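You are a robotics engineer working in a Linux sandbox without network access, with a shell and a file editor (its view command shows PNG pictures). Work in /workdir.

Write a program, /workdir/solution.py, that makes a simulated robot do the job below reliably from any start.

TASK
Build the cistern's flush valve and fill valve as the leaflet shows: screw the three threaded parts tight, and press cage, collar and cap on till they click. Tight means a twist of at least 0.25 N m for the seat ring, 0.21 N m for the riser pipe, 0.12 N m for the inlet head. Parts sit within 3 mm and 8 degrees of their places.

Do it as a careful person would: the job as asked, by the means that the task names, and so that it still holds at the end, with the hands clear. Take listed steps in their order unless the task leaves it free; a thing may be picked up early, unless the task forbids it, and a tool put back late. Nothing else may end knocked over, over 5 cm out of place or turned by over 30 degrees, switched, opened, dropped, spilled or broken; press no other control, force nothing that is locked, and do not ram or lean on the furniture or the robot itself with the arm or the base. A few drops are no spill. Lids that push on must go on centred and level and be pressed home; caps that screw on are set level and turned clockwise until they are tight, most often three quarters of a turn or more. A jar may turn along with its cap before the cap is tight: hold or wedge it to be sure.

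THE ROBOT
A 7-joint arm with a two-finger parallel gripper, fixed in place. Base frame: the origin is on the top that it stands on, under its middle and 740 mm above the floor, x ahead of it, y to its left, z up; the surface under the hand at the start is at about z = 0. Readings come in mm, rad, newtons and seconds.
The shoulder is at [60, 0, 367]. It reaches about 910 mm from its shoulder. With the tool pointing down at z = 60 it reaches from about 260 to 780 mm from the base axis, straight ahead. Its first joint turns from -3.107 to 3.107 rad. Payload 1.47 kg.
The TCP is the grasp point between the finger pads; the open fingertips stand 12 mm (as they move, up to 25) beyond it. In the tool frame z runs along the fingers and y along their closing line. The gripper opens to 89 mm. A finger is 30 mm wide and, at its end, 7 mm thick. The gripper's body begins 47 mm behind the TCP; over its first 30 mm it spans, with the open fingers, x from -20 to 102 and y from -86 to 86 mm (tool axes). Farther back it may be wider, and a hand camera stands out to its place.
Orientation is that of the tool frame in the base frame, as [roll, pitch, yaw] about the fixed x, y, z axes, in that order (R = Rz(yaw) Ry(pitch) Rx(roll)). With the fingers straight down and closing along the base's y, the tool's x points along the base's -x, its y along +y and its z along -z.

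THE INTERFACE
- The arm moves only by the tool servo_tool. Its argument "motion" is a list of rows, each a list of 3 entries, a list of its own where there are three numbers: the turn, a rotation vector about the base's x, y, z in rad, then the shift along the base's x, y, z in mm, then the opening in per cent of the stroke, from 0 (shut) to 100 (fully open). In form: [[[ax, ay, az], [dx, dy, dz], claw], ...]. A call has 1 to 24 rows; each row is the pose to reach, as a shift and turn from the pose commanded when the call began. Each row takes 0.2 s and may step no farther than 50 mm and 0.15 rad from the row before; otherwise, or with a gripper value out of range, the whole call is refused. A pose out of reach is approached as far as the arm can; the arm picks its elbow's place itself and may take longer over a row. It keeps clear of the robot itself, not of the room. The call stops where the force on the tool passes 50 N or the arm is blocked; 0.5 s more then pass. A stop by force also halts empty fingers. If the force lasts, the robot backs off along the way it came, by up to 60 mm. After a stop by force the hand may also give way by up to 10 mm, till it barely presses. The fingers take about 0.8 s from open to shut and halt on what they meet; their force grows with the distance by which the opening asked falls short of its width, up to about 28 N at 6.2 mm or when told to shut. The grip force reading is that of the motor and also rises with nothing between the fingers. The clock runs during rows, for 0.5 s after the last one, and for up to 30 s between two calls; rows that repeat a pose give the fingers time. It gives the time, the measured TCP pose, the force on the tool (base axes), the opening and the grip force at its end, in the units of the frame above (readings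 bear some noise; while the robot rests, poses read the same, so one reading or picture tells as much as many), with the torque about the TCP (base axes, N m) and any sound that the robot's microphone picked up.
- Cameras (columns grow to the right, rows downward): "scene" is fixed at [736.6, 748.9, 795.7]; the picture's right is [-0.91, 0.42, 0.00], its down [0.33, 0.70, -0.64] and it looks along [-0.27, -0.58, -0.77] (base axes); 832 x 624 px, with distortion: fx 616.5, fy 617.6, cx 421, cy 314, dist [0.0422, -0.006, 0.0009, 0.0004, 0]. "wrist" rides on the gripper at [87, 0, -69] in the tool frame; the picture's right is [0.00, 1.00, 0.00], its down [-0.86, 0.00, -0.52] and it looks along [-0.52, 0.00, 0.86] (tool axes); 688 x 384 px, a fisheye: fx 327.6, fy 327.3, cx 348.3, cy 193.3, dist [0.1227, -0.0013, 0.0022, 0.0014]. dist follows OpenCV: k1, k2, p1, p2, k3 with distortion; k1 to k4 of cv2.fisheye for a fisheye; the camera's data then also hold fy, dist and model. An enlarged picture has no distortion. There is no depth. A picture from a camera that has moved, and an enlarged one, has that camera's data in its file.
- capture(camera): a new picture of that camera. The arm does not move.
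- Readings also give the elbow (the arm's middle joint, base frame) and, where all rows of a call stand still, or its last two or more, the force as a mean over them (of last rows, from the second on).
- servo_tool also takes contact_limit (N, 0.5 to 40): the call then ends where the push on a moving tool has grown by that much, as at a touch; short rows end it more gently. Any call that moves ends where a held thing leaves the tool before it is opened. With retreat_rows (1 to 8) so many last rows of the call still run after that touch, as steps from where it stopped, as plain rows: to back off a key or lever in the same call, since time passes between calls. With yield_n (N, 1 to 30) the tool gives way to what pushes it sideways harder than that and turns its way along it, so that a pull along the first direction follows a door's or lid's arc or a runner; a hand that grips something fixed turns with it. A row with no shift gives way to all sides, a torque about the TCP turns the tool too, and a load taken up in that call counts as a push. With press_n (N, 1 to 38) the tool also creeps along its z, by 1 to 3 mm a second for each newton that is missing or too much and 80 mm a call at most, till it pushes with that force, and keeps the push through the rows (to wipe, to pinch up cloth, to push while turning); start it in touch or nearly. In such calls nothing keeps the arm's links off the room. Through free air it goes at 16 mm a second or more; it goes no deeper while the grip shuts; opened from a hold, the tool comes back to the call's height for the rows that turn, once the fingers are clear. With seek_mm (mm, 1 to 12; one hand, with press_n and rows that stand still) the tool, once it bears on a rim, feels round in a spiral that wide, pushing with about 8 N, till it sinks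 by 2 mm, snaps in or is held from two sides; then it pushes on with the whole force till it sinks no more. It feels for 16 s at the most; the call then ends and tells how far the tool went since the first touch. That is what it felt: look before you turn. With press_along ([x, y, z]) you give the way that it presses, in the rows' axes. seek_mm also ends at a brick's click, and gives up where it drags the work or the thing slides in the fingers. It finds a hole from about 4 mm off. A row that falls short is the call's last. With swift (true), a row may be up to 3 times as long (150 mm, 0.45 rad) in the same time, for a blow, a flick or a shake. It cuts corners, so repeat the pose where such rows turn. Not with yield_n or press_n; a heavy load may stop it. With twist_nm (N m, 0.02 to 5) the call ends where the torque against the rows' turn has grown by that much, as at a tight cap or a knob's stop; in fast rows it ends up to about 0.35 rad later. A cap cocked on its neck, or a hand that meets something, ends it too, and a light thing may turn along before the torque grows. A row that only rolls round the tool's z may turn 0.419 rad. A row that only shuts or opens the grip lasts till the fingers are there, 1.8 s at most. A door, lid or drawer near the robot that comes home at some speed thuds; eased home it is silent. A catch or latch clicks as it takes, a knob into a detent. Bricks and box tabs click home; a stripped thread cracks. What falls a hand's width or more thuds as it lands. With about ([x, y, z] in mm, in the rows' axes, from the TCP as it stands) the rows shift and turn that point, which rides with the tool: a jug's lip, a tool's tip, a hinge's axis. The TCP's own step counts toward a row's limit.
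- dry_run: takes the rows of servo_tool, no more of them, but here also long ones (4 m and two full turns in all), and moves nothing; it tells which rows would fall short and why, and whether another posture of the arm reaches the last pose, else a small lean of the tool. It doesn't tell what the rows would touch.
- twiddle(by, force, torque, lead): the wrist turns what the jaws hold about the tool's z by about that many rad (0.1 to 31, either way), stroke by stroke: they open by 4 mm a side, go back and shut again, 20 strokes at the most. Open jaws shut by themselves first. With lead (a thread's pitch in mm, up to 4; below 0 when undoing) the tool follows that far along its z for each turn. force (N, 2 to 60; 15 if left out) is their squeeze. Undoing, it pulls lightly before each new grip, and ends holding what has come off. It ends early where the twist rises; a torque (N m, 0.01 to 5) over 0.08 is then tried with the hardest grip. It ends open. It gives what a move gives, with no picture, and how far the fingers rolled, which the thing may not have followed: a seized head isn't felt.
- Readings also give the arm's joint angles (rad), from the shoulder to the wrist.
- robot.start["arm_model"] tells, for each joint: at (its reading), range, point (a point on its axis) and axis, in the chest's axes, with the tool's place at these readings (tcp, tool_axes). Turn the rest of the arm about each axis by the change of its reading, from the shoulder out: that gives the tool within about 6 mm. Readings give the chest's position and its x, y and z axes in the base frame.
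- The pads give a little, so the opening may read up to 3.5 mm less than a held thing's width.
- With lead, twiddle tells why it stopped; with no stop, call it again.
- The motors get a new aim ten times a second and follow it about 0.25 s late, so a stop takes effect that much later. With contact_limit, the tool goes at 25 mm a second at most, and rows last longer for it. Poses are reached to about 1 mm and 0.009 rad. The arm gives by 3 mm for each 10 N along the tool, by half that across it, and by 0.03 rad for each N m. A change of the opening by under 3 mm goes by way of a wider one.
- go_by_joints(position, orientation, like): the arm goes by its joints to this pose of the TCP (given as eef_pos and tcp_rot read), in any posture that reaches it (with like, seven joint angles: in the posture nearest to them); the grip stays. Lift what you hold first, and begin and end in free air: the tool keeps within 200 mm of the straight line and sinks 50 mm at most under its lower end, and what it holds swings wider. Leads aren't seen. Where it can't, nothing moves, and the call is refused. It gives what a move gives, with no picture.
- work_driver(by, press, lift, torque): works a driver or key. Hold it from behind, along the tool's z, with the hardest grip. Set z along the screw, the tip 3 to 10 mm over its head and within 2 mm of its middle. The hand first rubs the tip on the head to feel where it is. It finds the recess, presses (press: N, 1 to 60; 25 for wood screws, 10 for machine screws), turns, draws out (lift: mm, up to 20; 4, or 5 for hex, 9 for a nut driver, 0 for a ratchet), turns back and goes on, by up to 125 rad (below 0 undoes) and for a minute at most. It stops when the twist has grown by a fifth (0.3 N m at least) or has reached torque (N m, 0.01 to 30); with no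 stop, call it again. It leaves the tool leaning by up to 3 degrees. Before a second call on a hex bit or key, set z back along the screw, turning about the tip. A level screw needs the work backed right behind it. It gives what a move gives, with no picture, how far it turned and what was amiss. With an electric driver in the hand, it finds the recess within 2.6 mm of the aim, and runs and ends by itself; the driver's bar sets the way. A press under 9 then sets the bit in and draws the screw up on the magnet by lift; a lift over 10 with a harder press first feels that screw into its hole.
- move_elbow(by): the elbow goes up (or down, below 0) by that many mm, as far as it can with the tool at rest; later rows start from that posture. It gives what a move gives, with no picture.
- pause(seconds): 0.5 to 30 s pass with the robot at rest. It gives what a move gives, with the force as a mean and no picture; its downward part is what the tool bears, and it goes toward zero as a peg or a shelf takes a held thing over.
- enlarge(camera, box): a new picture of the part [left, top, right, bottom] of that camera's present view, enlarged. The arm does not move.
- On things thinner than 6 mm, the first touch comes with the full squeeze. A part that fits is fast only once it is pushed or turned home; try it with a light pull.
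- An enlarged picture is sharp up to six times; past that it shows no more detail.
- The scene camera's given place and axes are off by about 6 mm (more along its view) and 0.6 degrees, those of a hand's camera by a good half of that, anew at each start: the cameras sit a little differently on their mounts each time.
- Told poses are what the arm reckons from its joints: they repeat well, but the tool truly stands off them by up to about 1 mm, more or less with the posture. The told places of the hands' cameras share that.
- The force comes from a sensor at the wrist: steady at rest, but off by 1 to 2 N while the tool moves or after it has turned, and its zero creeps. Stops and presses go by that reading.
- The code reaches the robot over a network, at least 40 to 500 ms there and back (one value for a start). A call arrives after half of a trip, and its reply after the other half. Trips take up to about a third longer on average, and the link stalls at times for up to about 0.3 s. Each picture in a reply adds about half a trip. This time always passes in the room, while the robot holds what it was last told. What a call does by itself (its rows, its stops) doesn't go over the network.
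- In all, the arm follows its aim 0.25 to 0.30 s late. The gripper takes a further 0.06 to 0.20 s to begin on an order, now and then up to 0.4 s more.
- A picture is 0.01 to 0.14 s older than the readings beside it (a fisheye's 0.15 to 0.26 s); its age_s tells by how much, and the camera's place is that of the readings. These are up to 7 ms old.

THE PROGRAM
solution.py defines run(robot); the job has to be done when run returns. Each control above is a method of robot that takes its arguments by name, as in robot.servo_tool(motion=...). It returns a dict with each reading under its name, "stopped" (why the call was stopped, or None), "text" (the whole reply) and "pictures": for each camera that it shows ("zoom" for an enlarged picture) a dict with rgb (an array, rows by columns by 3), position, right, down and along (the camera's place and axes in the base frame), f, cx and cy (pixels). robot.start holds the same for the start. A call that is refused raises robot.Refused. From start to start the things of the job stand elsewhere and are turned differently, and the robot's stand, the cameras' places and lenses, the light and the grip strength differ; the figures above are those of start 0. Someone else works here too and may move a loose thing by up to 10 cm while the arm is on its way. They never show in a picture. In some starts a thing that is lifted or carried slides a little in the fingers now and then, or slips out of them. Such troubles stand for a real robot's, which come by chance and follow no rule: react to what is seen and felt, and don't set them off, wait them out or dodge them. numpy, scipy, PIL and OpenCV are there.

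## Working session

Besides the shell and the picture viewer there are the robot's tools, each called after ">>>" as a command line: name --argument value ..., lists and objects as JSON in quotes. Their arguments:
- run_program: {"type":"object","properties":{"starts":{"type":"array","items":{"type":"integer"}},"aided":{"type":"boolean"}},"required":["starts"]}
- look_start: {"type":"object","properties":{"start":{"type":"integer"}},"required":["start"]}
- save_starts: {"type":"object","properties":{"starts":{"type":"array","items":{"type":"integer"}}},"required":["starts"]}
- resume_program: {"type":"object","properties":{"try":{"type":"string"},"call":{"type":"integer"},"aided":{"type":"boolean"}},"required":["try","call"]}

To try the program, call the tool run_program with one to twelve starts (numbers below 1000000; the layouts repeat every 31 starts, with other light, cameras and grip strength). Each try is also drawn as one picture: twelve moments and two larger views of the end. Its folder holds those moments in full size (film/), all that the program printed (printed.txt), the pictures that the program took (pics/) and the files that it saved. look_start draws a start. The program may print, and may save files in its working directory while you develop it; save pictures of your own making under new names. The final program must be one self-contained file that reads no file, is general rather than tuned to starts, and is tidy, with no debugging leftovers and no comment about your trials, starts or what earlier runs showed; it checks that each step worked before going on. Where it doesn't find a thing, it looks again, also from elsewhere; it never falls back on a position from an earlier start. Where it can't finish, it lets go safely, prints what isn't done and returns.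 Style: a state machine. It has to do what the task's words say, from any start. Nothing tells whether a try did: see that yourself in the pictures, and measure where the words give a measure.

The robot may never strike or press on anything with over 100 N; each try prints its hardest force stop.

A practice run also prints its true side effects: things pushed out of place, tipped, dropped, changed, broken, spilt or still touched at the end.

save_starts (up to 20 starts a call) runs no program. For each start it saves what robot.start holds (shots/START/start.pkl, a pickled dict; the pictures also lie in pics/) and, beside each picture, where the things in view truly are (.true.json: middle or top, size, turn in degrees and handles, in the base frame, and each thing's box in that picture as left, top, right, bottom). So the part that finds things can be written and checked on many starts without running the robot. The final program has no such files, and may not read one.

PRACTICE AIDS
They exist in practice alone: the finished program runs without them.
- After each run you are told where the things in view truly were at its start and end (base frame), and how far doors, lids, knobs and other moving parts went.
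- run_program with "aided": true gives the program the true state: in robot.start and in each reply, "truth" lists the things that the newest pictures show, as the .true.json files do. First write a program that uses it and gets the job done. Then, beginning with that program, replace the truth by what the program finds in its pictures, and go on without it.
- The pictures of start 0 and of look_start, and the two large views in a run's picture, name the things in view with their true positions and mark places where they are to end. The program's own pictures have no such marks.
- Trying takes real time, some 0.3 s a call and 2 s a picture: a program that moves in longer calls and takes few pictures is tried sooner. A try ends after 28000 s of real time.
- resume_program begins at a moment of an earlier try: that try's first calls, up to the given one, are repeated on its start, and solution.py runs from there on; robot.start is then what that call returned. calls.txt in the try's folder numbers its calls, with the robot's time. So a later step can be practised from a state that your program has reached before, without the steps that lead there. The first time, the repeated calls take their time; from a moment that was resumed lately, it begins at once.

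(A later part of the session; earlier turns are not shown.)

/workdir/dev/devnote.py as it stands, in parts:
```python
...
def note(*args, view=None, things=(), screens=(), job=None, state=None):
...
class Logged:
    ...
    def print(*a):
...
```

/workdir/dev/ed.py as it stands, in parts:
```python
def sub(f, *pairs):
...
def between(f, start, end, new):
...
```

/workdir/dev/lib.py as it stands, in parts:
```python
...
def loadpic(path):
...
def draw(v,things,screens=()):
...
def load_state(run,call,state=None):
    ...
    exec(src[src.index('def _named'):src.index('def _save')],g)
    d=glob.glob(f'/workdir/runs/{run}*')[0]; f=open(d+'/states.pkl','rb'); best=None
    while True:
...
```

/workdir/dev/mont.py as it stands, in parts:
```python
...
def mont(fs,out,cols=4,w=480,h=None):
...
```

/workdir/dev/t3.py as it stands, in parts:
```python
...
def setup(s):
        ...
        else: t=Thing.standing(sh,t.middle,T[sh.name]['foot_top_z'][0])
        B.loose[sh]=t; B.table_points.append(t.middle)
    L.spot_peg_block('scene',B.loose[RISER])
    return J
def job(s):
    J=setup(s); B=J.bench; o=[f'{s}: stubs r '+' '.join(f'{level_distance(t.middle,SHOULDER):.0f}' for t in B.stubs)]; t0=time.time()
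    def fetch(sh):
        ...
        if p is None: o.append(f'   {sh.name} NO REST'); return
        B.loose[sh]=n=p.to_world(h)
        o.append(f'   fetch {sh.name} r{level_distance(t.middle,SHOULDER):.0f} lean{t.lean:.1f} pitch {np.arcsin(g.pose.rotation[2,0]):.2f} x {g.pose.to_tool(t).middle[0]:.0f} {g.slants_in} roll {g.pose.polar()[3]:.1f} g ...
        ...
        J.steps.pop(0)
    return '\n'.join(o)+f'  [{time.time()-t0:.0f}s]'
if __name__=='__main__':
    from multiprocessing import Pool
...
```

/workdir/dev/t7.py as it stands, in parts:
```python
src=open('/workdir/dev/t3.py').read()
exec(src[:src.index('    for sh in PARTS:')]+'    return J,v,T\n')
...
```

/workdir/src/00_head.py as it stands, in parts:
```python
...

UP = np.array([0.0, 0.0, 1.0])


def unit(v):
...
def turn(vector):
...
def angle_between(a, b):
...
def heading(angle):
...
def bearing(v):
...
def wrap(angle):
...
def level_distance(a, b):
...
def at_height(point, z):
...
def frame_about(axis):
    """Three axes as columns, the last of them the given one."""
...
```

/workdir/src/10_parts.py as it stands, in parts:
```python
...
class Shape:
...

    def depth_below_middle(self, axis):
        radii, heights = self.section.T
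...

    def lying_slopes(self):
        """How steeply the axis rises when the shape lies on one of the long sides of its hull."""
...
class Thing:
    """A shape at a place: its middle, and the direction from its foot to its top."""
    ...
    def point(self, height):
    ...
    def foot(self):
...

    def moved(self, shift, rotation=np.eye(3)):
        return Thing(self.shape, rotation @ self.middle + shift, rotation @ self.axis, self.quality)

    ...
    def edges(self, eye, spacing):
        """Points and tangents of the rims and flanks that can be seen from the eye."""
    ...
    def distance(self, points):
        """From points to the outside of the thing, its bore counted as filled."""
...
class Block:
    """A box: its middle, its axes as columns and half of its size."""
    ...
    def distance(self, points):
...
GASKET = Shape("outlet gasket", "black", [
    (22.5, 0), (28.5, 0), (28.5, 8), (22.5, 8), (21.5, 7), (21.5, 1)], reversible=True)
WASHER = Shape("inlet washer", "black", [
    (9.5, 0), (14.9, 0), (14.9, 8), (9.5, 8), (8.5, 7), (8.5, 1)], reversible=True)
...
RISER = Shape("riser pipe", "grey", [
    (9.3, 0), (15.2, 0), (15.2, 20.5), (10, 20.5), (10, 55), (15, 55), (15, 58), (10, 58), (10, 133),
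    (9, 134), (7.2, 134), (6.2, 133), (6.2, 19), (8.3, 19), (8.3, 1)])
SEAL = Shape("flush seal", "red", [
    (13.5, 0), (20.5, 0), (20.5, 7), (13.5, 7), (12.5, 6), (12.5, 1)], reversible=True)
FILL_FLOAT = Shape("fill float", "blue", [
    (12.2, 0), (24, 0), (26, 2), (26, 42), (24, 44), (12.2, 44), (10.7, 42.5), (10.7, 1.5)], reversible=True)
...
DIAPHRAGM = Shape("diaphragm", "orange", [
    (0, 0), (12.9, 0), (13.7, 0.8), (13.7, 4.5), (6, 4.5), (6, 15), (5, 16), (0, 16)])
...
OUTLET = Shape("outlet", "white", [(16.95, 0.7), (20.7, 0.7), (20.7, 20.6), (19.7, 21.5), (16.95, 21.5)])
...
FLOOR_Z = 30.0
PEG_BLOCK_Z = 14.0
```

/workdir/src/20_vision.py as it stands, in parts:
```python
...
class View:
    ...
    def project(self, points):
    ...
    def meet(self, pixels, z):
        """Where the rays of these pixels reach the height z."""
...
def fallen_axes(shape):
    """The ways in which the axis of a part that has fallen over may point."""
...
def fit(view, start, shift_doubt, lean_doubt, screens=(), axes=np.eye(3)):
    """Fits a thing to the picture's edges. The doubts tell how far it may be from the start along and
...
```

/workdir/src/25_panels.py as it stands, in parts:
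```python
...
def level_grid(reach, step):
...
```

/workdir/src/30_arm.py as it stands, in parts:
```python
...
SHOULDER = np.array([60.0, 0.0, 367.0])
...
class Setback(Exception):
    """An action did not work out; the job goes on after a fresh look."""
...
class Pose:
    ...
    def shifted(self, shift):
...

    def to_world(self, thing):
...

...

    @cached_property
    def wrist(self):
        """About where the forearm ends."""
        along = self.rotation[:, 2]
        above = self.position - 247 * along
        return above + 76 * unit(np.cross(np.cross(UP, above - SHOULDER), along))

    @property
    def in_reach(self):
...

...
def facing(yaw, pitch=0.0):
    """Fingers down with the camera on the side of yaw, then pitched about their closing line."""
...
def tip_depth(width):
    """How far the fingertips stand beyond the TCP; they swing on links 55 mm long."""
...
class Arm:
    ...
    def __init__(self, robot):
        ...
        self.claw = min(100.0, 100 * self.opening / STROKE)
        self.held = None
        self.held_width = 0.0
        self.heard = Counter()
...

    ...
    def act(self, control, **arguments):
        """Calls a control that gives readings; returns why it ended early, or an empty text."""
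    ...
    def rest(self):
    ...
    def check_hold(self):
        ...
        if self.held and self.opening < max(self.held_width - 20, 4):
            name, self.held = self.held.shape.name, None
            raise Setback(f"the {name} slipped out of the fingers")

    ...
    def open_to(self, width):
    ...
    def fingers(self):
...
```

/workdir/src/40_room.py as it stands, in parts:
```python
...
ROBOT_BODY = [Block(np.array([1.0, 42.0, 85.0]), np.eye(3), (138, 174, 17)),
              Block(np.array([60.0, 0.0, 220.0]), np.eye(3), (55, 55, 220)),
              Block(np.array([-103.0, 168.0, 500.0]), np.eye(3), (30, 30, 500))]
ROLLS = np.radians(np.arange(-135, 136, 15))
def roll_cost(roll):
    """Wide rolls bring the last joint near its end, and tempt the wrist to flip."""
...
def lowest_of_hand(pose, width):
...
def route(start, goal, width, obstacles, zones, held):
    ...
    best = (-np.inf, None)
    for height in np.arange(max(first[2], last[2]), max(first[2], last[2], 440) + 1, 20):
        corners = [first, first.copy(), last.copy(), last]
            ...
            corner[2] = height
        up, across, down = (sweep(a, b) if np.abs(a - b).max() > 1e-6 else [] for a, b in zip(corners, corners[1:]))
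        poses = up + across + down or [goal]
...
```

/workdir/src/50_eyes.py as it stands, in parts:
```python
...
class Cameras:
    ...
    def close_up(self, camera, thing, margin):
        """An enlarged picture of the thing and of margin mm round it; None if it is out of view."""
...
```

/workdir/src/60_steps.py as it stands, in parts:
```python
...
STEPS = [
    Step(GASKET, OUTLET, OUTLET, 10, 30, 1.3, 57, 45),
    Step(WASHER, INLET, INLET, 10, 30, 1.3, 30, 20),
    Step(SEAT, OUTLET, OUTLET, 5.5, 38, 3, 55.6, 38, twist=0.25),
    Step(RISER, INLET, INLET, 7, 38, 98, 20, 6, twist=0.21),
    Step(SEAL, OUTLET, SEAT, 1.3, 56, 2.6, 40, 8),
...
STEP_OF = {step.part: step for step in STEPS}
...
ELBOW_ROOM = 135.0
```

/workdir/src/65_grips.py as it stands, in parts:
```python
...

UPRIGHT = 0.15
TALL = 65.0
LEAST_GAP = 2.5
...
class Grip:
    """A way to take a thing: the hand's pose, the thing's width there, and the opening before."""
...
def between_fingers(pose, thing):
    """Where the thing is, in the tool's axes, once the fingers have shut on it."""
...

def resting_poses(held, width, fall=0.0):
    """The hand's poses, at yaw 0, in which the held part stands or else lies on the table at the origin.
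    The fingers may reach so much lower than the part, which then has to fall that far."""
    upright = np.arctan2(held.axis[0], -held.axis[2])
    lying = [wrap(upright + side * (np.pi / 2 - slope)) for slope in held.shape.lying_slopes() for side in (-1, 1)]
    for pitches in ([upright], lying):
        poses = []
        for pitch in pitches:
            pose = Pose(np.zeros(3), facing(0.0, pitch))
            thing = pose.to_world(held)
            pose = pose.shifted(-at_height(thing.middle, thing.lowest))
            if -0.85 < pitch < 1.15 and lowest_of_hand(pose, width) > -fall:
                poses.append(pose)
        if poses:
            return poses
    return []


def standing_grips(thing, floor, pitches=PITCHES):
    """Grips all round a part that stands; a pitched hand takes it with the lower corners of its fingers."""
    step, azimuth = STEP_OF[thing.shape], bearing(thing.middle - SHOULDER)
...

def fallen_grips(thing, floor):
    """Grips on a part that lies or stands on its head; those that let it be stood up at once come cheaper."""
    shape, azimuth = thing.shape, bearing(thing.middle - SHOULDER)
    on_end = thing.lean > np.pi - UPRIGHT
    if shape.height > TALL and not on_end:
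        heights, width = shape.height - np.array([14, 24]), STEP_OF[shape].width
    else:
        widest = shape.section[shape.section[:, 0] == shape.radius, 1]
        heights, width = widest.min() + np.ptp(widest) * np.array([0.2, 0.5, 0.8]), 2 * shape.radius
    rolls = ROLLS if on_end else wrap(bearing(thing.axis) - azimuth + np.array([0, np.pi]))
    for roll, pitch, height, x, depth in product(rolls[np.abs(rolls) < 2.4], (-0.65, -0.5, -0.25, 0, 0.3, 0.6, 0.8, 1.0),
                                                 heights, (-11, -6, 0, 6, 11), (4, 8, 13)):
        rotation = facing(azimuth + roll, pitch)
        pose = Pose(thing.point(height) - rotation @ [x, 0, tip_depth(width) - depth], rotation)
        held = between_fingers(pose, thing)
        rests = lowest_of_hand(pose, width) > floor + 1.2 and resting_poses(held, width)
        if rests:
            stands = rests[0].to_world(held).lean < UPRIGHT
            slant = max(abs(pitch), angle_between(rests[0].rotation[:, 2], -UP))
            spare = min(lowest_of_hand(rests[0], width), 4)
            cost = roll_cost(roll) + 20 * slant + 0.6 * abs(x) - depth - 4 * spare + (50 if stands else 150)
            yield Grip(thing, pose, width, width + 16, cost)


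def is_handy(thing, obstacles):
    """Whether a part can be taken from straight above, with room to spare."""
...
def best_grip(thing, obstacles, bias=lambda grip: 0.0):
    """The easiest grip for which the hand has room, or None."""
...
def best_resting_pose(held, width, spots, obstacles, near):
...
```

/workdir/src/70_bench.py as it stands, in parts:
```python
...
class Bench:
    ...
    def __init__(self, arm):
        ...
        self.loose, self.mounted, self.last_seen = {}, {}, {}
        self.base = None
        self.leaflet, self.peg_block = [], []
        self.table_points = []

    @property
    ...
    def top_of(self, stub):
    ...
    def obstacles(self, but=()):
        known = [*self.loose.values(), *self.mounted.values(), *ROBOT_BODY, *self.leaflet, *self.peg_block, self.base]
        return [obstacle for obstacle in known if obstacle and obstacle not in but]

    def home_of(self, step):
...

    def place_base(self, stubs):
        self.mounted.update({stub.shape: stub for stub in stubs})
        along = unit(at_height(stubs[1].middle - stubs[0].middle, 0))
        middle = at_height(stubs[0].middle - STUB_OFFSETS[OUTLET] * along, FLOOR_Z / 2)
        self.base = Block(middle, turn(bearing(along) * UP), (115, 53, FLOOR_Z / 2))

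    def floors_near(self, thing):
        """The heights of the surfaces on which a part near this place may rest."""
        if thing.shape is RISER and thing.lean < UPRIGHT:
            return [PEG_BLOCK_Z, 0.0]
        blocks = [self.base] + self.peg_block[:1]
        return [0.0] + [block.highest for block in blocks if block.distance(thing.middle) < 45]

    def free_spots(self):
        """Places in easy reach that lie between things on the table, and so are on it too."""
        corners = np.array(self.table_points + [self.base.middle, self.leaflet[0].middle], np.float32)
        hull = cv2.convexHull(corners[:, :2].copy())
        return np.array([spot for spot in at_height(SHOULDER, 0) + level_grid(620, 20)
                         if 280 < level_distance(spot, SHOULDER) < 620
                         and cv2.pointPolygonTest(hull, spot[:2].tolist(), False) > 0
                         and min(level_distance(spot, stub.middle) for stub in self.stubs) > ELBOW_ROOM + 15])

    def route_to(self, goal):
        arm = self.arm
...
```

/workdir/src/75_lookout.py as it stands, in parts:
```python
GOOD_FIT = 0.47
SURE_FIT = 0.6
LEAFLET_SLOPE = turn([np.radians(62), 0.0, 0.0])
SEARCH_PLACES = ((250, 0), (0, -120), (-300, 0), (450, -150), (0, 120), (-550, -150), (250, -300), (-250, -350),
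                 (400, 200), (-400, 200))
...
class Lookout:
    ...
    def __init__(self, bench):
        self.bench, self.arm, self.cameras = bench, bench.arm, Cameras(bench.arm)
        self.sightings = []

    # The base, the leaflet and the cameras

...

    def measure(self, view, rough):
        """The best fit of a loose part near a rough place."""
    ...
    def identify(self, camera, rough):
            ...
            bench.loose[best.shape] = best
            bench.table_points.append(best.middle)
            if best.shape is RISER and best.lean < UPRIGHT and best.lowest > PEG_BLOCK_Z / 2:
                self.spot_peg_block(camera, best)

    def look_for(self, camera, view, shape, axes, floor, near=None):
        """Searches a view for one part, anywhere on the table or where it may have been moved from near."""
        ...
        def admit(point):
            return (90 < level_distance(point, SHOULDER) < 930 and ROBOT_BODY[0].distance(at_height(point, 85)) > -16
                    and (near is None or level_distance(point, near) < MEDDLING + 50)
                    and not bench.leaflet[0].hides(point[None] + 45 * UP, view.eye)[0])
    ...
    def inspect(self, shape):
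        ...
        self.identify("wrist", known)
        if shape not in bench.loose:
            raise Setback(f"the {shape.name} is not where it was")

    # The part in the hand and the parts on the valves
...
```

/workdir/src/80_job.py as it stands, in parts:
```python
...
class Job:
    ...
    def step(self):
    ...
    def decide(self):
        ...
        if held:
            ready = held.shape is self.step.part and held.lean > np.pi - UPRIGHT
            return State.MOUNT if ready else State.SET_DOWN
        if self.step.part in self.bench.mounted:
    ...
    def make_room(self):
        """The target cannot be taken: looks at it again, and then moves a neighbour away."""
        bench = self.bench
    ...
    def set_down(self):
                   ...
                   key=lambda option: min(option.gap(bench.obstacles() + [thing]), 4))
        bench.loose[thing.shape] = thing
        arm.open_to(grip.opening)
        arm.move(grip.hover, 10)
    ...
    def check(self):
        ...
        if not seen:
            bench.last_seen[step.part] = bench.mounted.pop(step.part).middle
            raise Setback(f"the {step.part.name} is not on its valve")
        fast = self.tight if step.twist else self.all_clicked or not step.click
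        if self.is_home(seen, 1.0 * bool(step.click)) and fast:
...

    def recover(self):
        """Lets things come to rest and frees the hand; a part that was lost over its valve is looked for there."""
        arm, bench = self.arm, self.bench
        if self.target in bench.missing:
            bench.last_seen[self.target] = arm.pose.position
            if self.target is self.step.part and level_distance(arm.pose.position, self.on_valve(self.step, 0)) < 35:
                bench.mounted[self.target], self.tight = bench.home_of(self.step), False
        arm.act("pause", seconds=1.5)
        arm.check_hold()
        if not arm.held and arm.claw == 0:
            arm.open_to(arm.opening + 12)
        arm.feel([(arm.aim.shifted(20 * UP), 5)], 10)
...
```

View /workdir/v/m.jpg

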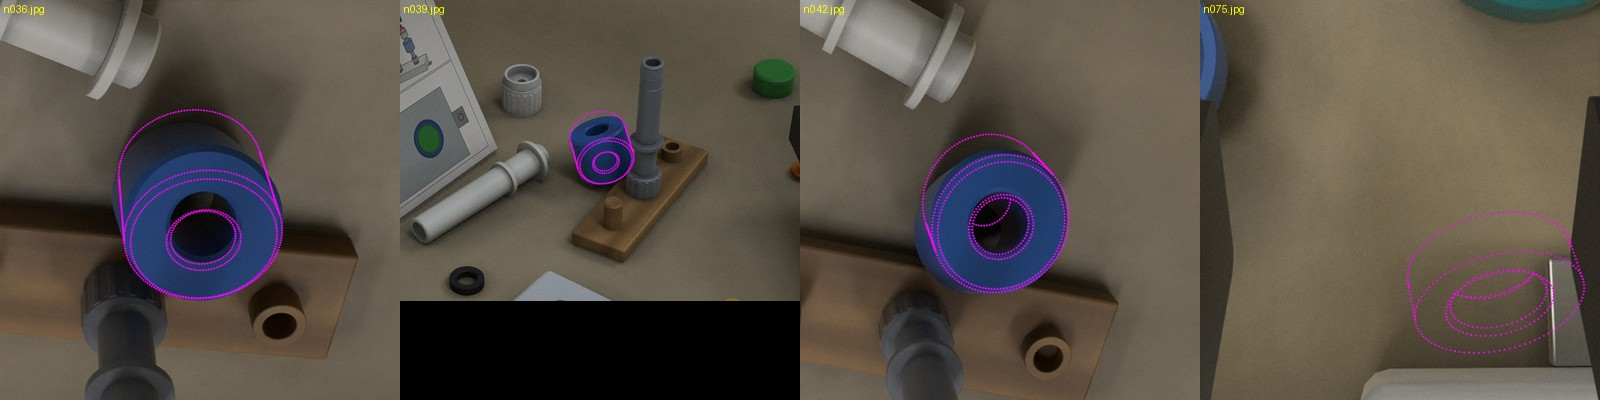

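```bash
cd /workdir; cp -r src dev/src_old2; cat dev/ed.py; cat dev/smoke.py; cd dev; python3 - <<'E'
from ed import *
sub('00', 'UP = np.array([0.0, 0.0, 1.0])\n', 'UP = np.array([0.0, 0.0, 1.0])\nUPRIGHT = 0.15\n')
sub('65', 'UPRIGHT = 0.15\n', '')
sub('10', '''    def depth_below_middle(self, axis):''', '''    @cached_property
    def safe_lean(self):
        """From this lean the shape surely tips back onto its foot."""
        rows, columns = np.nonzero(self.cells)
        foot_radius = self.section[self.section[:, 1] == 0, 0].max()
        return max(np.arctan2(foot_radius, np.average(rows - 5, weights=columns) / 10) - 0.35, 0.0)

    def depth_below_middle(self, axis):''',
'''    def moved(self, shift, rotation=np.eye(3)):''', '''    def settled(self):
        """The thing after it has been let go on the table."""
        if self.lean < self.shape.safe_lean + UPRIGHT:
            return Thing.standing(self.shape, self.foot)
        return self.moved(-self.lowest * UP)

    def moved(self, shift, rotation=np.eye(3)):''')
between('65', 'def resting_poses', 'def standing_grips', '''def resting_poses(held, width, fall=0.0):
    """The hand's poses, at yaw 0, in which the held part comes to stand or else to lie on the table at the origin.
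    The fingers may reach so much lower than the part, and a little more if it is squat."""
    shape, upright = held.shape, np.arctan2(held.axis[0], -held.axis[2])
    standing = [[np.clip(0, upright - lean, upright + lean)] for lean in shape.safe_lean * np.array([0, 0.5, 1])]
    lying = [wrap(upright + side * (np.pi / 2 - slope)) for slope in shape.lying_slopes() for side in (-1, 1)]
    for pitches in (*standing, lying):
        poses = []
        for pitch in pitches:
            if -0.85 < pitch < 1.15:
                pose = Pose(np.zeros(3), facing(0.0, pitch))
                thing = pose.to_world(held)
                poses.append(pose.shifted(-at_height(thing.middle, thing.lowest)))
        poses = [pose for pose in poses if lowest_of_hand(pose, width) > -fall - 7 * shape.safe_lean]
        if poses:
            return poses
    return []


''')
between('65', 'def fallen_grips', 'def is_handy', '''def fallen_grips(thing, floor):
    """Grips on a part that leans, lies or stands on its head; those that let it be stood up at once come cheaper."""
    shape, azimuth = thing.shape, bearing(thing.middle - SHOULDER)
    on_end = thing.lean > np.pi - UPRIGHT
    if shape.height > TALL and not on_end:
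        heights, width = shape.height * np.array([0.9, 0.83, 0.55, 0.24]), STEP_OF[shape].width
    else:
        widest = shape.section[shape.section[:, 0] == shape.radius, 1]
        heights, width = widest.min() + np.ptp(widest) * np.array([0.2, 0.5, 0.8]), 2 * shape.radius
    rolls = ROLLS if on_end else wrap(bearing(thing.axis) - azimuth + np.array([0, np.pi]))
    for roll, pitch, height, x, depth in product(rolls[np.abs(rolls) < 2.4], (-0.65, -0.5, -0.25, 0, 0.3, 0.6, 0.8, 1.0),
                                                 heights, (-11, -6, 0, 6, 11), (4, 8, 13)):
        rotation = facing(azimuth + roll, pitch)
        pose = Pose(thing.point(height) - rotation @ [x, 0, tip_depth(width) - depth], rotation)
        held = between_fingers(pose, thing)
        rests = lowest_of_hand(pose, width) > floor + 1.2 and resting_poses(held, width)
        if rests:
            released = rests[0].to_world(held)
            outcome = 50 + 30 * released.lean if released.settled().lean < UPRIGHT else 200
            slant = max(abs(pitch), angle_between(rests[0].rotation[:, 2], -UP))
            spare = min(lowest_of_hand(rests[0], width), 4)
            yield Grip(thing, pose, width, width + 16, outcome + roll_cost(roll) + 20 * slant + 0.6 * abs(x) - depth - 4 * spare)


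''')
sub('65', '''        thing = pose.to_world(held)
        grip = thing.lean > UPRIGHT and best_grip(thing, obstacles)
        if is_handy(thing, obstacles) or grip and grip.cost < 125:''', '''        thing = pose.to_world(held).settled()
        grip = thing.lean > UPRIGHT and best_grip(thing, obstacles)
        if is_handy(thing, obstacles) or grip and grip.cost < 165:''')
sub('80', '''        bench.loose[thing.shape] = thing
        arm.open_to(grip.opening)''', '''        bench.loose[thing.shape] = thing.settled()
        arm.open_to(grip.opening)''',
'''            ready = held.shape is self.step.part and held.lean > np.pi - UPRIGHT
''', '''            ready = held.shape is self.step.part and held.lean > np.pi - UPRIGHT and self.arm.opening < self.step.width + 4
''')
between('80', '    def recover(self):', '        if not arm.held and arm.claw == 0:', '''    def recover(self):
        """Lets things come to rest and frees the hand; a part that was lost over its valve is looked for there."""
        arm, bench = self.arm, self.bench
        arm.act("pause", seconds=6.0 if arm.lost else 1.5)
        arm.check_hold()
        lost, arm.lost = arm.lost, None
        if lost:
            bench.last_seen[lost.shape] = lost.middle
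            if lost.shape is self.step.part and level_distance(lost.middle, self.on_valve(self.step, 0)) < 35:
                bench.mounted[lost.shape], self.tight = bench.home_of(self.step), False
''')
sub('80', '''            bench.last_seen[step.part] = bench.mounted.pop(step.part).middle
''', '''            bench.last_seen[step.part] = bench.mounted.pop(step.part).middle
            self.lookout.identify("wrist", Thing.standing(step.part, self.on_valve(step, 0), bench.top_of(step.stub) - 8))
''')
sub('30', '''        self.held = None
        self.held_width = 0.0''', '''        self.held = self.lost = None
        self.held_width = 0.0''',
'''            name, self.held = self.held.shape.name, None
            raise Setback(f"the {name} slipped out of the fingers")''', '''            self.lost, self.held = self.pose.to_world(self.held), None
            raise Setback(f"the {self.lost.shape.name} slipped out of the fingers")''')
# table and wall
sub('70', '''        self.base = None
        self.leaflet, self.peg_block = [], []
        self.table_points = []
''', '''        self.base = self.table = self.wall = None
        self.leaflet, self.peg_block = [], []
''', '''*self.leaflet, *self.peg_block, self.base]''', '''*self.leaflet, *self.peg_block,
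                 self.base, self.wall]''',
'''    def place_base(self, stubs):
''', '''    def place_base(self, stubs):
        """The base is screwed to the middle of the table, which stands against a wall."""
''',
'''        self.base = Block(middle, turn(bearing(along) * UP), (115, 53, FLOOR_Z / 2))
''', '''        axes = turn(bearing(along) * UP)
        self.base = Block(middle, axes, (115, 53, FLOOR_Z / 2))
        self.table = Block(middle + 35 * axes[:, 1], axes, (700, 425, 500))
        self.wall = Block(middle + 955 * axes[:, 1], axes, (1500, 500, 1500))
''')
between('70', '    def floors_near', '    def route_to', '''    def floors_near(self, thing):
        """The heights of the surfaces on which a part near this place may rest."""
        if thing.shape is RISER and thing.lean < UPRIGHT:
            return [PEG_BLOCK_Z, 0.0]
        blocks = [block.highest for block in (self.base, *self.peg_block[:1]) if block.distance(thing.middle) < 45]
        valves = [self.top_of(stub.shape) for stub in self.stubs if level_distance(stub.middle, thing.middle) < 25]
        return [0.0] + blocks + valves

    def free_spots(self):
        """Places in easy reach, well away from the valves and from the table's edges."""
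        return np.array([spot for spot in at_height(SHOULDER, 0) + level_grid(620, 20)
                         if 280 < level_distance(spot, SHOULDER) < 620 and self.table.distance(spot) < -140
                         and min(level_distance(spot, stub.middle) for stub in self.stubs) > ELBOW_ROOM + 15])

''')
sub('75', '''            bench.table_points.append(best.middle)
''', '',
'''            return (90 < level_distance(point, SHOULDER) < 930 and ROBOT_BODY[0].distance(at_height(point, 85)) > -16
''', '''            return (bench.table.distance(point) < 30 and ROBOT_BODY[0].distance(at_height(point, 85)) > -16
''')
between('40', '    for height in np.arange(max(first[2]', '        up, across, down =', '''    for farthest, height in product((np.inf, 480), np.arange(max(first[2], last[2]), max(first[2], last[2], 440) + 1, 20)):
        corners = [first, first.copy(), last.copy(), last]
        for corner in corners[1:3]:
            corner[0] = min(corner[0] + np.clip(230 - corner[0], 0, 0.4 * (height - corner[2])), farthest)
            corner[2] = height
''')
E
sed -i 's/; B.table_points.append(t.middle)//; s/B.loose\[sh\]=n=p.to_world(h)/B.loose[sh]=n=p.to_world(h).settled()/' t3.py; ls ../runs/025_start4/pics | head -70 | tr '\n' ' '
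```

```text
def sub(f, *pairs):
    p='/workdir/src/'+[x for x in __import__('os').listdir('/workdir/src') if x.startswith(f)][0]; s=open(p).read()
    for a,b in zip(pairs[::2],pairs[1::2]):
        assert s.count(a)==1, (s.count(a), a)
        s=s.replace(a,b)
    open(p,'w').write(s)
def between(f, start, end, new):
    p='/workdir/src/'+[x for x in __import__('os').listdir('/workdir/src') if x.startswith(f)][0]; s=open(p).read()
    assert s.count(start)==1, (s.count(start), start)
    i=s.index(start); j=s.index(end,i+1) if end else len(s)
    open(p,'w').write(s[:i]+new+s[j:])
# offline smoke test: runs solution.py up to its first call that is not a capture; also reports undefined names
import os,pickle,runpy,tempfile,ast,builtins,symtable
src=open('/workdir/solution.py').read()
top=symtable.symtable(src,'s','exec'); known={s.get_name() for s in top.get_symbols() if s.is_assigned() or s.is_imported() or s.is_namespace()}|set(dir(builtins)); used=set()
def walk(t):
    for s in t.get_symbols():
        if s.is_referenced() and (s.is_global() or t is top):
            used.add(s.get_name())
            if s.get_name() not in known|{'self'}: print('UNDEFINED',s.get_name(),'in',t.get_name())
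    for c in t.get_children(): walk(c)
walk(top); print('unused globals:',sorted(known-used-set(dir(builtins))))
tree=ast.parse(src); attrs={n.attr for n in ast.walk(tree) if isinstance(n,ast.Attribute) and isinstance(n.ctx,ast.Load)}
print('unused methods:',[f.name for c in tree.body if isinstance(c,ast.ClassDef) for f in c.body if isinstance(f,ast.FunctionDef) and f.name not in attrs and f.name.upper() not in attrs and f.name[0]!='_'])
os.chdir(tempfile.mkdtemp())
class Stop(BaseException): pass
class R:
    start=pickle.load(open('/workdir/shots/0/start.pkl','rb')); Refused=KeyError
    def capture(s,camera): return s.start
    def __getattr__(s,n):
        def f(**a): raise Stop(n)
        return f
try: runpy.run_path('/workdir/solution.py')['run'](R())
except Stop as e: print('smoke OK, reached',e)
000_scene.json 000_scene.png 000_wrist.json 000_wrist.png 001_scene.json 001_scene.png 002_zoom.json 002_zoom.png 003_zoom.json 003_zoom.png 008_wrist.json 008_wrist.png 009_zoom.json 009_zoom.png 010_zoom.json 010_zoom.png 015_zoom.json 015_zoom.png 016_zoom.json 016_zoom.png 021_zoom.json 021_zoom.png 022_zoom.json 022_zoom.png 028_scene.json 028_scene.png 029_zoom.json 029_zoom.png 030_zoom.json 030_zoom.png 031_zoom.json 031_zoom.png 032_zoom.json 032_zoom.png 033_zoom.json 033_zoom.png 034_zoom.json 034_zoom.png 036_zoom.json 036_zoom.png 037_zoom.json 037_zoom.png 038_zoom.json 038_zoom.png 039_zoom.json 039_zoom.png 040_zoom.json 040_zoom.png 041_zoom.json 041_zoom.png 042_zoom.json 042_zoom.png 044_zoom.json 044_zoom.png 049_wrist.json 049_wrist.png 050_zoom.json 050_zoom.png 051_scene.json 051_scene.png 052_zoom.json 052_zoom.png 057_wrist.json 057_wrist.png 058_scene.json 058_scene.png 062_wrist.json 062_wrist.png 063_scene.json 063_scene.png 
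```

```bash
cd /workdir/dev; python3 - <<'E'
from ed import *
sub('70', 'The base is screwed to the middle', 'The base is fixed in the middle')
between('75', '    def measure(self, view, rough):', '    def look_for(self', '''    def fit_on_floors(self, view, rough, axes):
        """The best fit of a loose part near a rough place, with its axis near one of these."""
        shape, screens = rough.shape, self.arm.fingers()
        best = Thing(shape, rough.middle, rough.axis)
        for floor in self.bench.floors_near(rough):
            guesses = [Thing(shape, view.meet(view.project(rough.middle), floor + shape.depth_below_middle(axis)), axis)
                       for axis in axes]
            for guess in sorted((home_in(view, g, 20, screens, is_vivid(shape)) for g in guesses), key=by_quality)[-2:]:
                if abs(guess.axis[2]) == 1:
                    seen = fit(view, guess, (3.0, 3.0, 0.5), 0.002, screens)
                    seen.middle, seen.axis = at_height(seen.middle, guess.middle[2]), guess.axis
                else:
                    seen = fit(view, guess, 3.0, 0.08, screens)
                best = max(best, seen, key=by_quality)
        return best.moved(max(-best.lowest, 0) * UP)

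    def measure(self, view, rough):
        """The best fit of a part that stands or lies about as the rough one does, either way round."""
        shape = rough.shape
        if abs(rough.axis[2]) > np.cos(UPRIGHT):
            return self.fit_on_floors(view, rough, [UP] if shape.reversible else [UP, -UP])
        ends = [rough.axis] if shape.reversible else [rough.axis, rough.axis * [-1, -1, 1]]
        return self.fit_on_floors(view, rough, [turn(k * UP * 3 / max(shape.height, 25)) @ end
                                                for end in ends for k in range(-2, 3)])

    def measure_askew(self, view, rough):
        """The best fit of a part that may lean on something, with its axis in any direction."""
        def posed(near, axis, reach):
            return home_in(view, Thing(near.shape, near.middle, axis), reach, self.arm.fingers(), is_vivid(near.shape))

        axes = ALL_AXES[ALL_AXES[:, 2] > (-0.1 if rough.shape.reversible else -1)]
        guesses = sorted((posed(rough, axis, 20) for axis in (rough.axis, *axes)), key=by_quality)[-4:]
        for step in (0.14, 0.1, 0.07, 0.035):
            guesses = [max(guess, *(posed(guess, frame_about(guess.axis) @ unit(UP + step * heading(k)), 4) for k in range(6)),
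                           key=by_quality) for guess in guesses]
        return max((self.fit_on_floors(view, guess, [guess.axis]) for guess in guesses), key=by_quality)

    def identify(self, camera, rough):
        """Looks closely at a likely place, and notes the part of that colour which fits it best."""
        bench, view = self.bench, self.cameras.close_up(camera, rough, 16)
        if not view:
            return
        alike = [s for s in (*bench.loose, *bench.missing)
                 if s.colour == rough.shape.colour and abs(np.log(s.size / rough.shape.size)) < 0.5]
        fits = [self.measure(view, Thing(shape, rough.middle, rough.axis)) for shape in alike]
        best = max(fits, key=by_quality)
        if best.quality < SURE_FIT and rough.quality > 0.3 and camera == "wrist":
            askew = self.measure_askew(view, rough)
            note("askew", askew.quality, askew.middle, askew.axis, askew.lowest)
            best = askew if askew.quality > max(best.quality, GOOD_FIT) + 0.06 else best
        note("identify", camera, rough.shape.name, rough.quality, [(t.shape.name, t.quality) for t in fits], best.middle, best.axis, view=view, things=[best])
        rivals = [thing.quality for thing in bench.loose.values() if thing.shape is best.shape]
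        rivals += [min(thing.quality, SURE_FIT) + 0.08 for thing in self.mistakes
                   if thing.shape is best.shape and level_distance(thing.middle, best.middle) < 15]
        if best.quality > max([GOOD_FIT, *rivals]):
            bench.loose[best.shape] = best
            if best.shape is RISER and best.lean < UPRIGHT and best.lowest > PEG_BLOCK_Z / 2:
                self.spot_peg_block(camera, best)

''')
sub('75', '''        self.sightings = []

    # The base''', '''        self.sightings, self.mistakes = [], []

    # The base''',
'''        if shape not in bench.loose:
            raise Setback(f"the {shape.name} is not where it was")''', '''        if shape not in bench.loose:
            self.mistakes.append(known)
            raise Setback(f"the {shape.name} is not where it was")''',
'''SURE_FIT = 0.6
''', '''SURE_FIT = 0.6
ALL_AXES = np.array([z * UP + np.sqrt(1 - z * z) * heading(2.4 * k) for k, z in enumerate(np.linspace(-0.993, 0.993, 150))])
''')
sub('80', '''Thing.standing(step.part, self.on_valve(step, 0), bench.top_of(step.stub) - 8))''', '''Thing(step.part, self.on_valve(step, bench.top_of(step.stub)), UP, GOOD_FIT))''')
E
grep -n "enlarge\|capture" ../runs/025_start4/log.txt | awk -F: '$1>=120 && $1<150' | cut -c1-90; grep -n "=====\|mounted" ../runs/025_start14/trace.txt | awk '$2+0>=255 && $2+0<280' | cut -c1-150 | head
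```

```text
123:123 capture {'camera': 'wrist'} -> 
124:124 enlarge {'camera': 'wrist', 'box': [325, 144, 450, 269]} -> 
125:125 capture {'camera': 'scene'} -> 
126:126 enlarge {'camera': 'scene', 'box': [396, 104, 547, 255]} -> 
127:127 enlarge {'camera': 'wrist', 'box': [322, 148, 447, 273]} -> 
128:128 enlarge {'camera': 'scene', 'box': [397, 103, 548, 254]} -> 
132:132 capture {'camera': 'scene'} -> 
133:133 enlarge {'camera': 'scene', 'box': [396, 103, 547, 254]} -> 
134:134 enlarge {'camera': 'scene', 'box': [397, 103, 548, 254]} -> 
138:138 capture {'camera': 'wrist'} -> 
139:139 enlarge {'camera': 'wrist', 'box': [339, 32, 464, 157]} -> 
140:140 capture {'camera': 'scene'} -> 
141:141 enlarge {'camera': 'scene', 'box': [396, 103, 547, 254]} -> 
142:142 enlarge {'camera': 'wrist', 'box': [340, 34, 465, 159]} -> 
143:143 enlarge {'camera': 'scene', 'box': [397, 103, 548, 254]} -> 
147:147 capture {'camera': 'wrist'} -> 
148:148 capture {'camera': 'scene'} -> 
157: 255.2 ===== RECOVER outlet gasket outlet gasket call 180 real 382 cpu 65
158: 259.1 ===== DECIDE outlet gasket outlet gasket call 182 real 386 cpu 65
159: 259.1 ===== CHECK outlet gasket outlet gasket call 182 real 386 cpu 65
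160: 261.4 mounted [-0.29 -1.45 2.49] [0.154 0.241 0.958] 0.29 0.19  <n051>
161: 266.1 mounted [-0.44 0.31 -3.29] [-0.001 -0.016 1.000] 0.19 0.36  <n052>
162: 272.0 mounted [-0.25 1.78 5.75] [0.301 -0.069 0.951] 0.30 0.41  <n053>
164: 272.0 ===== RECOVER outlet gasket outlet gasket call 193 real 403 cpu 69
165: 277.4 ===== DECIDE outlet gasket outlet gasket call 195 real 407 cpu 69
166: 277.4 ===== CHECK outlet gasket outlet gasket call 195 real 407 cpu 69
```

```bash
cd /workdir/dev; cat >> lib.py <<'E'
def replay(run,state_call,pic_call,camera='wrist'):
    import re
    J=load_state(run,state_call); d=glob.glob(f'/workdir/runs/{run}*')[0]
    for l in open(d+'/log.txt'):
        if int(l.split()[0])>pic_call: break
        if 'eef_pos' in l:
            J.arm.reply={k:json.loads(re.search(k+r': ([^|]*)',l).group(1)) for k in ('eef_pos','tcp_rot','opening','joint angles')}
    v=J.lookout.cameras.view(camera,loadpic(glob.glob(f'{d}/pics/{pic_call:03d}_*.png')[0]))
    if J.bench.base: J.bench.place_base(J.bench.stubs)
    return J,v
E
sed -i "s#glob.glob(f'/workdir/runs/{run}\*')\[0\]#sorted(glob.glob(f'/workdir/runs/{run}*'))[0]#g" lib.py
grep "enlarge" ../runs/025_start14/log.txt | awk '$1>=182 && $1<194' | cut -c1-60
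cat > t8.py <<'E'
from lib import *
ims=[]
for run,sc,pc,rough in (('025_start4',120,124,Thing(FILL_FLOAT,np.array([288.,-189,22]),UP,.5)),('025_start4',120,139,Thing(FILL_FLOAT,np.array([292.,-193,22]),UP,.5)),
      ('025_start14',182,185,None),('025_start14',182,189,None),('025_start14',182,193,None)):
    J,v=replay(run,sc,pc)
    if rough is None:
        J.bench.mounted.pop(GASKET); rough=Thing(GASKET,J.on_valve(STEPS[0],J.bench.top_of(OUTLET)),UP,.5)
    t0=time.time(); t=J.lookout.measure_askew(v,rough); print(t.middle,t.axis,t.quality,t.lowest,time.time()-t0)
    draw(v,[t]).save(f'/tmp/a{len(ims)}.jpg'); ims.append(f'/tmp/a{len(ims)}.jpg')
os.system('python3 mont.py ../v/m.jpg 5 320 '+' '.join(ims))
E
python3 t8.py
```

```text
185 enlarge {'camera': 'wrist', 'box': [260, 115, 432, 276]}
189 enlarge {'camera': 'wrist', 'box': [259, 114, 432, 276]}
193 enlarge {'camera': 'wrist', 'box': [261, 116, 433, 275]}
[ 324.929 -220.694   28.559] [ 0.118 -0.3    0.947] 0.10109289617486339 0.0 2.0428590774536133Traceback (most recent call last):
  File "/workdir/dev/t8.py", line 5, in <module>
    J,v=replay(run,sc,pc)
        ~~~~~~^^^^^^^^^^^
  File "/workdir/dev/lib.py", line 44, in replay
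    v=J.lookout.cameras.view(camera,loadpic(glob.glob(f'{d}/pics/{pic_call:03d}_*.png')[0]))
                                            ~~~~~~~~~~~~~~~~~~~~~~~~~~~~~~~~~~~~~~~~~~~^^^
IndexError: list index out of range
```

View /workdir/v/m.jpg

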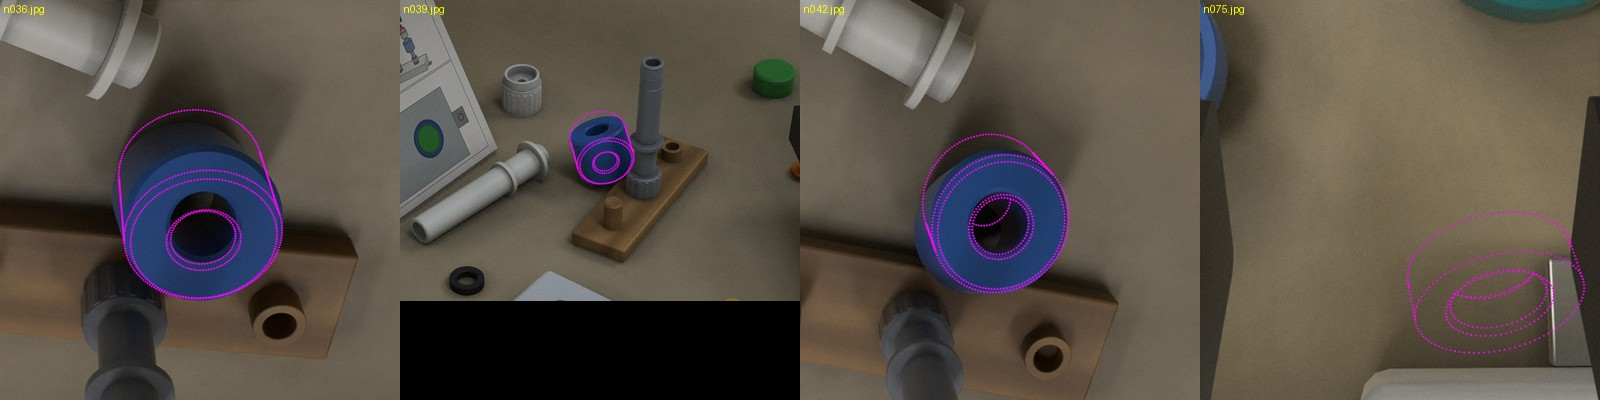

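```bash
cd /workdir/dev; python3 - <<'E'
s=open('lib.py').read()
s=s.replace("""loadpic(glob.glob(f'{d}/pics/{pic_call:03d}_*.png')[0]))""","""loadpic(sorted(glob.glob(f'{d}/pics/*.png'),key=lambda f:int(f.split('/')[-1].split('_')[0]))[2+[int(l.split()[0]) for l in open(d+'/log.txt') if l.split()[1] in('enlarge','capture')].index(pic_call)]))""")
open('lib.py','w').write(s)
E
python3 t8.py
```

```text
[ 284.418 -190.022   31.247] [ 0.503 -0.123  0.856] 0.5122615803814714 0.0 3.591689109802246
[ 291.075 -188.687   29.069] [ 0.26  -0.208  0.943] 0.9153439153439153 0.3351997354054177 2.765279531478882
[446.934  55.143  47.525] [-0.236  0.429  0.872] 0.6028571428571429 30.077890260738243 3.101712942123413
[446.842  55.329  47.313] [-0.241  0.431  0.869] 0.551622418879056 29.752145983168255 3.0033011436462402
[447.223  55.382  47.728] [-0.246  0.424  0.872] 0.7871720116618076 30.26841219444617 3.006154775619507
```

View /workdir/v/m.jpg

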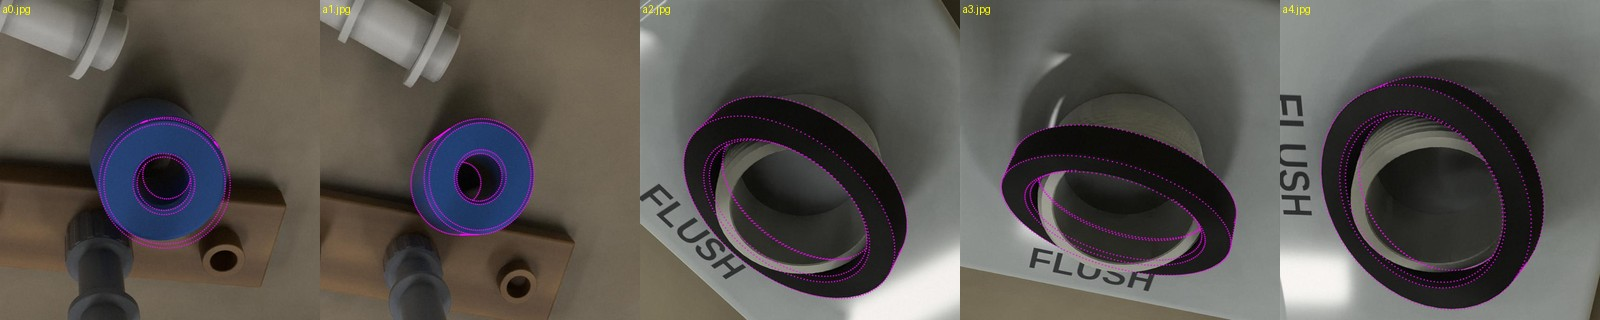

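```bash
cd /workdir/dev; python3 - <<'E'
from ed import *
sub('75', "for axis in (rough.axis, *axes)), key=by_quality)[-4:]", "for axis in (rough.axis, *axes)), key=by_quality)[-8:]",
"for guess in guesses), key=by_quality)\n\n    def identify", "for guess in sorted(guesses, key=by_quality)[-5:]),\n                   key=by_quality)\n\n    def identify")
E
python3 t8.py | head -2
cat > t9.py <<'E'
# offline: random fallen poses -> can the planner stand the part up?
src=open('/workdir/dev/t3.py').read(); exec(src[:src.index('def job(s)')])
import copy
def job(s):
    J=setup(s); B=J.bench; rng=np.random.default_rng(s); o=[]; res=[]
    for step in STEPS:
        sh=step.part; src=B.loose.pop(sh,None)
        if src is not None and sh not in (GASKET,WASHER,SEAL):
          for rep in range(1):
            while True:
                ax=[a for a in fallen_axes(sh) if a[2]<0.6]; a=-UP if (not sh.reversible and sh.height<100 and rng.random()<.25) else ax[rng.integers(len(ax))]
                p=src.middle+(J.on_valve(step,0)-src.middle)*rng.random()+rng.normal(0,50,3)
                t=Thing(sh,at_height(p,sh.depth_below_middle(a)),a)
                pts=np.linspace(t.foot,t.top,6)
                if all(ob.distance(pts).min()>sh.radius for ob in B.obstacles() if ob not in ROBOT_BODY): break
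            hist=[]; t0=time.time(); ok=False; first=t
            for k in range(5):
                g=best_grip(t,B.obstacles())
                if not g:
                    hist.append('BLOCKED' if not best_grip(t,B.obstacles(list(B.loose.values()))) else 'neighbour'); break
                h=between_fingers(g.pose,t)
                p=best_resting_pose(h,g.width,B.free_spots(),B.obstacles()+B.to_come(),g.pose.position)
                if p is None: hist.append('NO REST'); break
                n=p.to_world(h); hist.append(f'{t.lean:.1f}>{n.lean:.1f}(p{np.arcsin(g.pose.rotation[2,0]):.1f}>{np.arcsin(p.rotation[2,0]):.1f} f{-lowest_of_hand(p,g.width):.0f})'); t=n.settled()
                if is_handy(t,B.obstacles()): ok=True; break
            res.append((sh.name,ok,len(hist)))
            if not ok or len(hist)>2 or sh is DIAPHRAGM: o.append(f'{s} {sh.name} {first.middle.round()} r{level_distance(first.middle,SHOULDER):.0f} base {B.base.distance(first.middle):.0f} '+' '.join(hist)+f' [{time.time()-t0:.0f}s]')
        B.mounted[sh]=B.home_of(step)
    return o,res
if __name__=='__main__':
    from multiprocessing import Pool
    R=[]
    for o,res in Pool(2).imap(job,[int(a) for a in sys.argv[1:]] or range(31)):
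        R+=res
        for l in o: print(l,flush=True)
    print(sum(r[1] for r in R),'of',len(R),Counter(r[2] for r in R if r[1]))
E
time python3 t9.py 0 1 2 3 4 5 6 7 8 9 10 11
```

```text
[ 291.105 -188.66    28.781] [ 0.26  -0.209  0.943] 0.896551724137931 0.034346771319611946 4.660660743713379
[ 291.073 -188.686   29.061] [ 0.26  -0.208  0.943] 0.9153439153439153 0.32710617325349034 3.9691977500915527
0 diaphragm [266.  37.   8.] r209 base 138 3.1>2.2(p-0.7>0.3 f-5) 2.2>0.9(p-0.2>1.1 f-6) [1s]
1 fill float [496.  54.  26.] r439 base 31 BLOCKED [2s]
1 inlet filter [324. 112.  14.] r287 base 26 BLOCKED [1s]
1 diaphragm [392. -30.   9.] r334 base 16 BLOCKED [1s]
2 diaphragm [373.  84.   9.] r324 base 23 BLOCKED [0s]
2 overflow collar [796. 197.  20.] r762 base 207 BLOCKED [0s]
3 flush float [478.  98.  20.] r429 base 37 BLOCKED [1s]
3 diaphragm [282.  18.   9.] r223 base 24 BLOCKED [0s]
4 inlet filter [231.  29.   8.] r173 base 62 BLOCKED [0s]
4 diaphragm [ 225. -112.    9.] r200 base 156 2.2>2.2(p-0.2>-0.2 f-4) 2.2>0.9(p-0.2>1.1 f-6) [1s]
5 diaphragm [382. 176.   9.] r367 base 81 2.2>0.9(p-0.2>1.1 f-6) [0s]
6 diaphragm [ 404. -381.    9.] r513 base 183 2.2>2.2(p0.0>-0.0 f-5) 2.2>0.9(p0.6>-0.7 f5) [1s]
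6 overflow collar [214.  38.  14.] r159 base 25 BLOCKED [1s]
7 diaphragm [237.  62.   9.] r188 base 77 2.2>2.2(p0.0>-0.0 f-4) 2.2>0.9(p0.6>-0.7 f5) [1s]
8 inlet filter [347.  87.  14.] r300 base 28 BLOCKED [1s]
8 diaphragm [370.  23.   8.] r311 base 57 3.1>2.2(p0.6>-0.3 f-4) 2.2>0.9(p0.6>-0.7 f5) [3s]
9 inlet head [422. 134.  19.] r386 base 22 BLOCKED [1s]
9 diaphragm [ 427. -214.    9.] r425 base 181 2.2>0.9(p-0.2>1.1 f-6) [0s]
10 inlet filter [ 441. -132.   14.] r403 base 99 BLOCKED [1s]
10 diaphragm [ 369. -208.    9.] r373 base 189 2.2>0.9(p0.8>-0.5 f2) [0s]
11 inlet filter [469.  51.   8.] r412 base 12 BLOCKED [0s]
11 diaphragm [452.  24.   8.] r393 base 18 3.1>2.2(p-0.2>0.7 f-7) 2.2>0.9(p-0.2>1.1 f-6) [3s]
119 of 132 Counter({1: 83, 2: 36})
real	1m35.846s
user	2m52.431s
sys	0m4.517s
```

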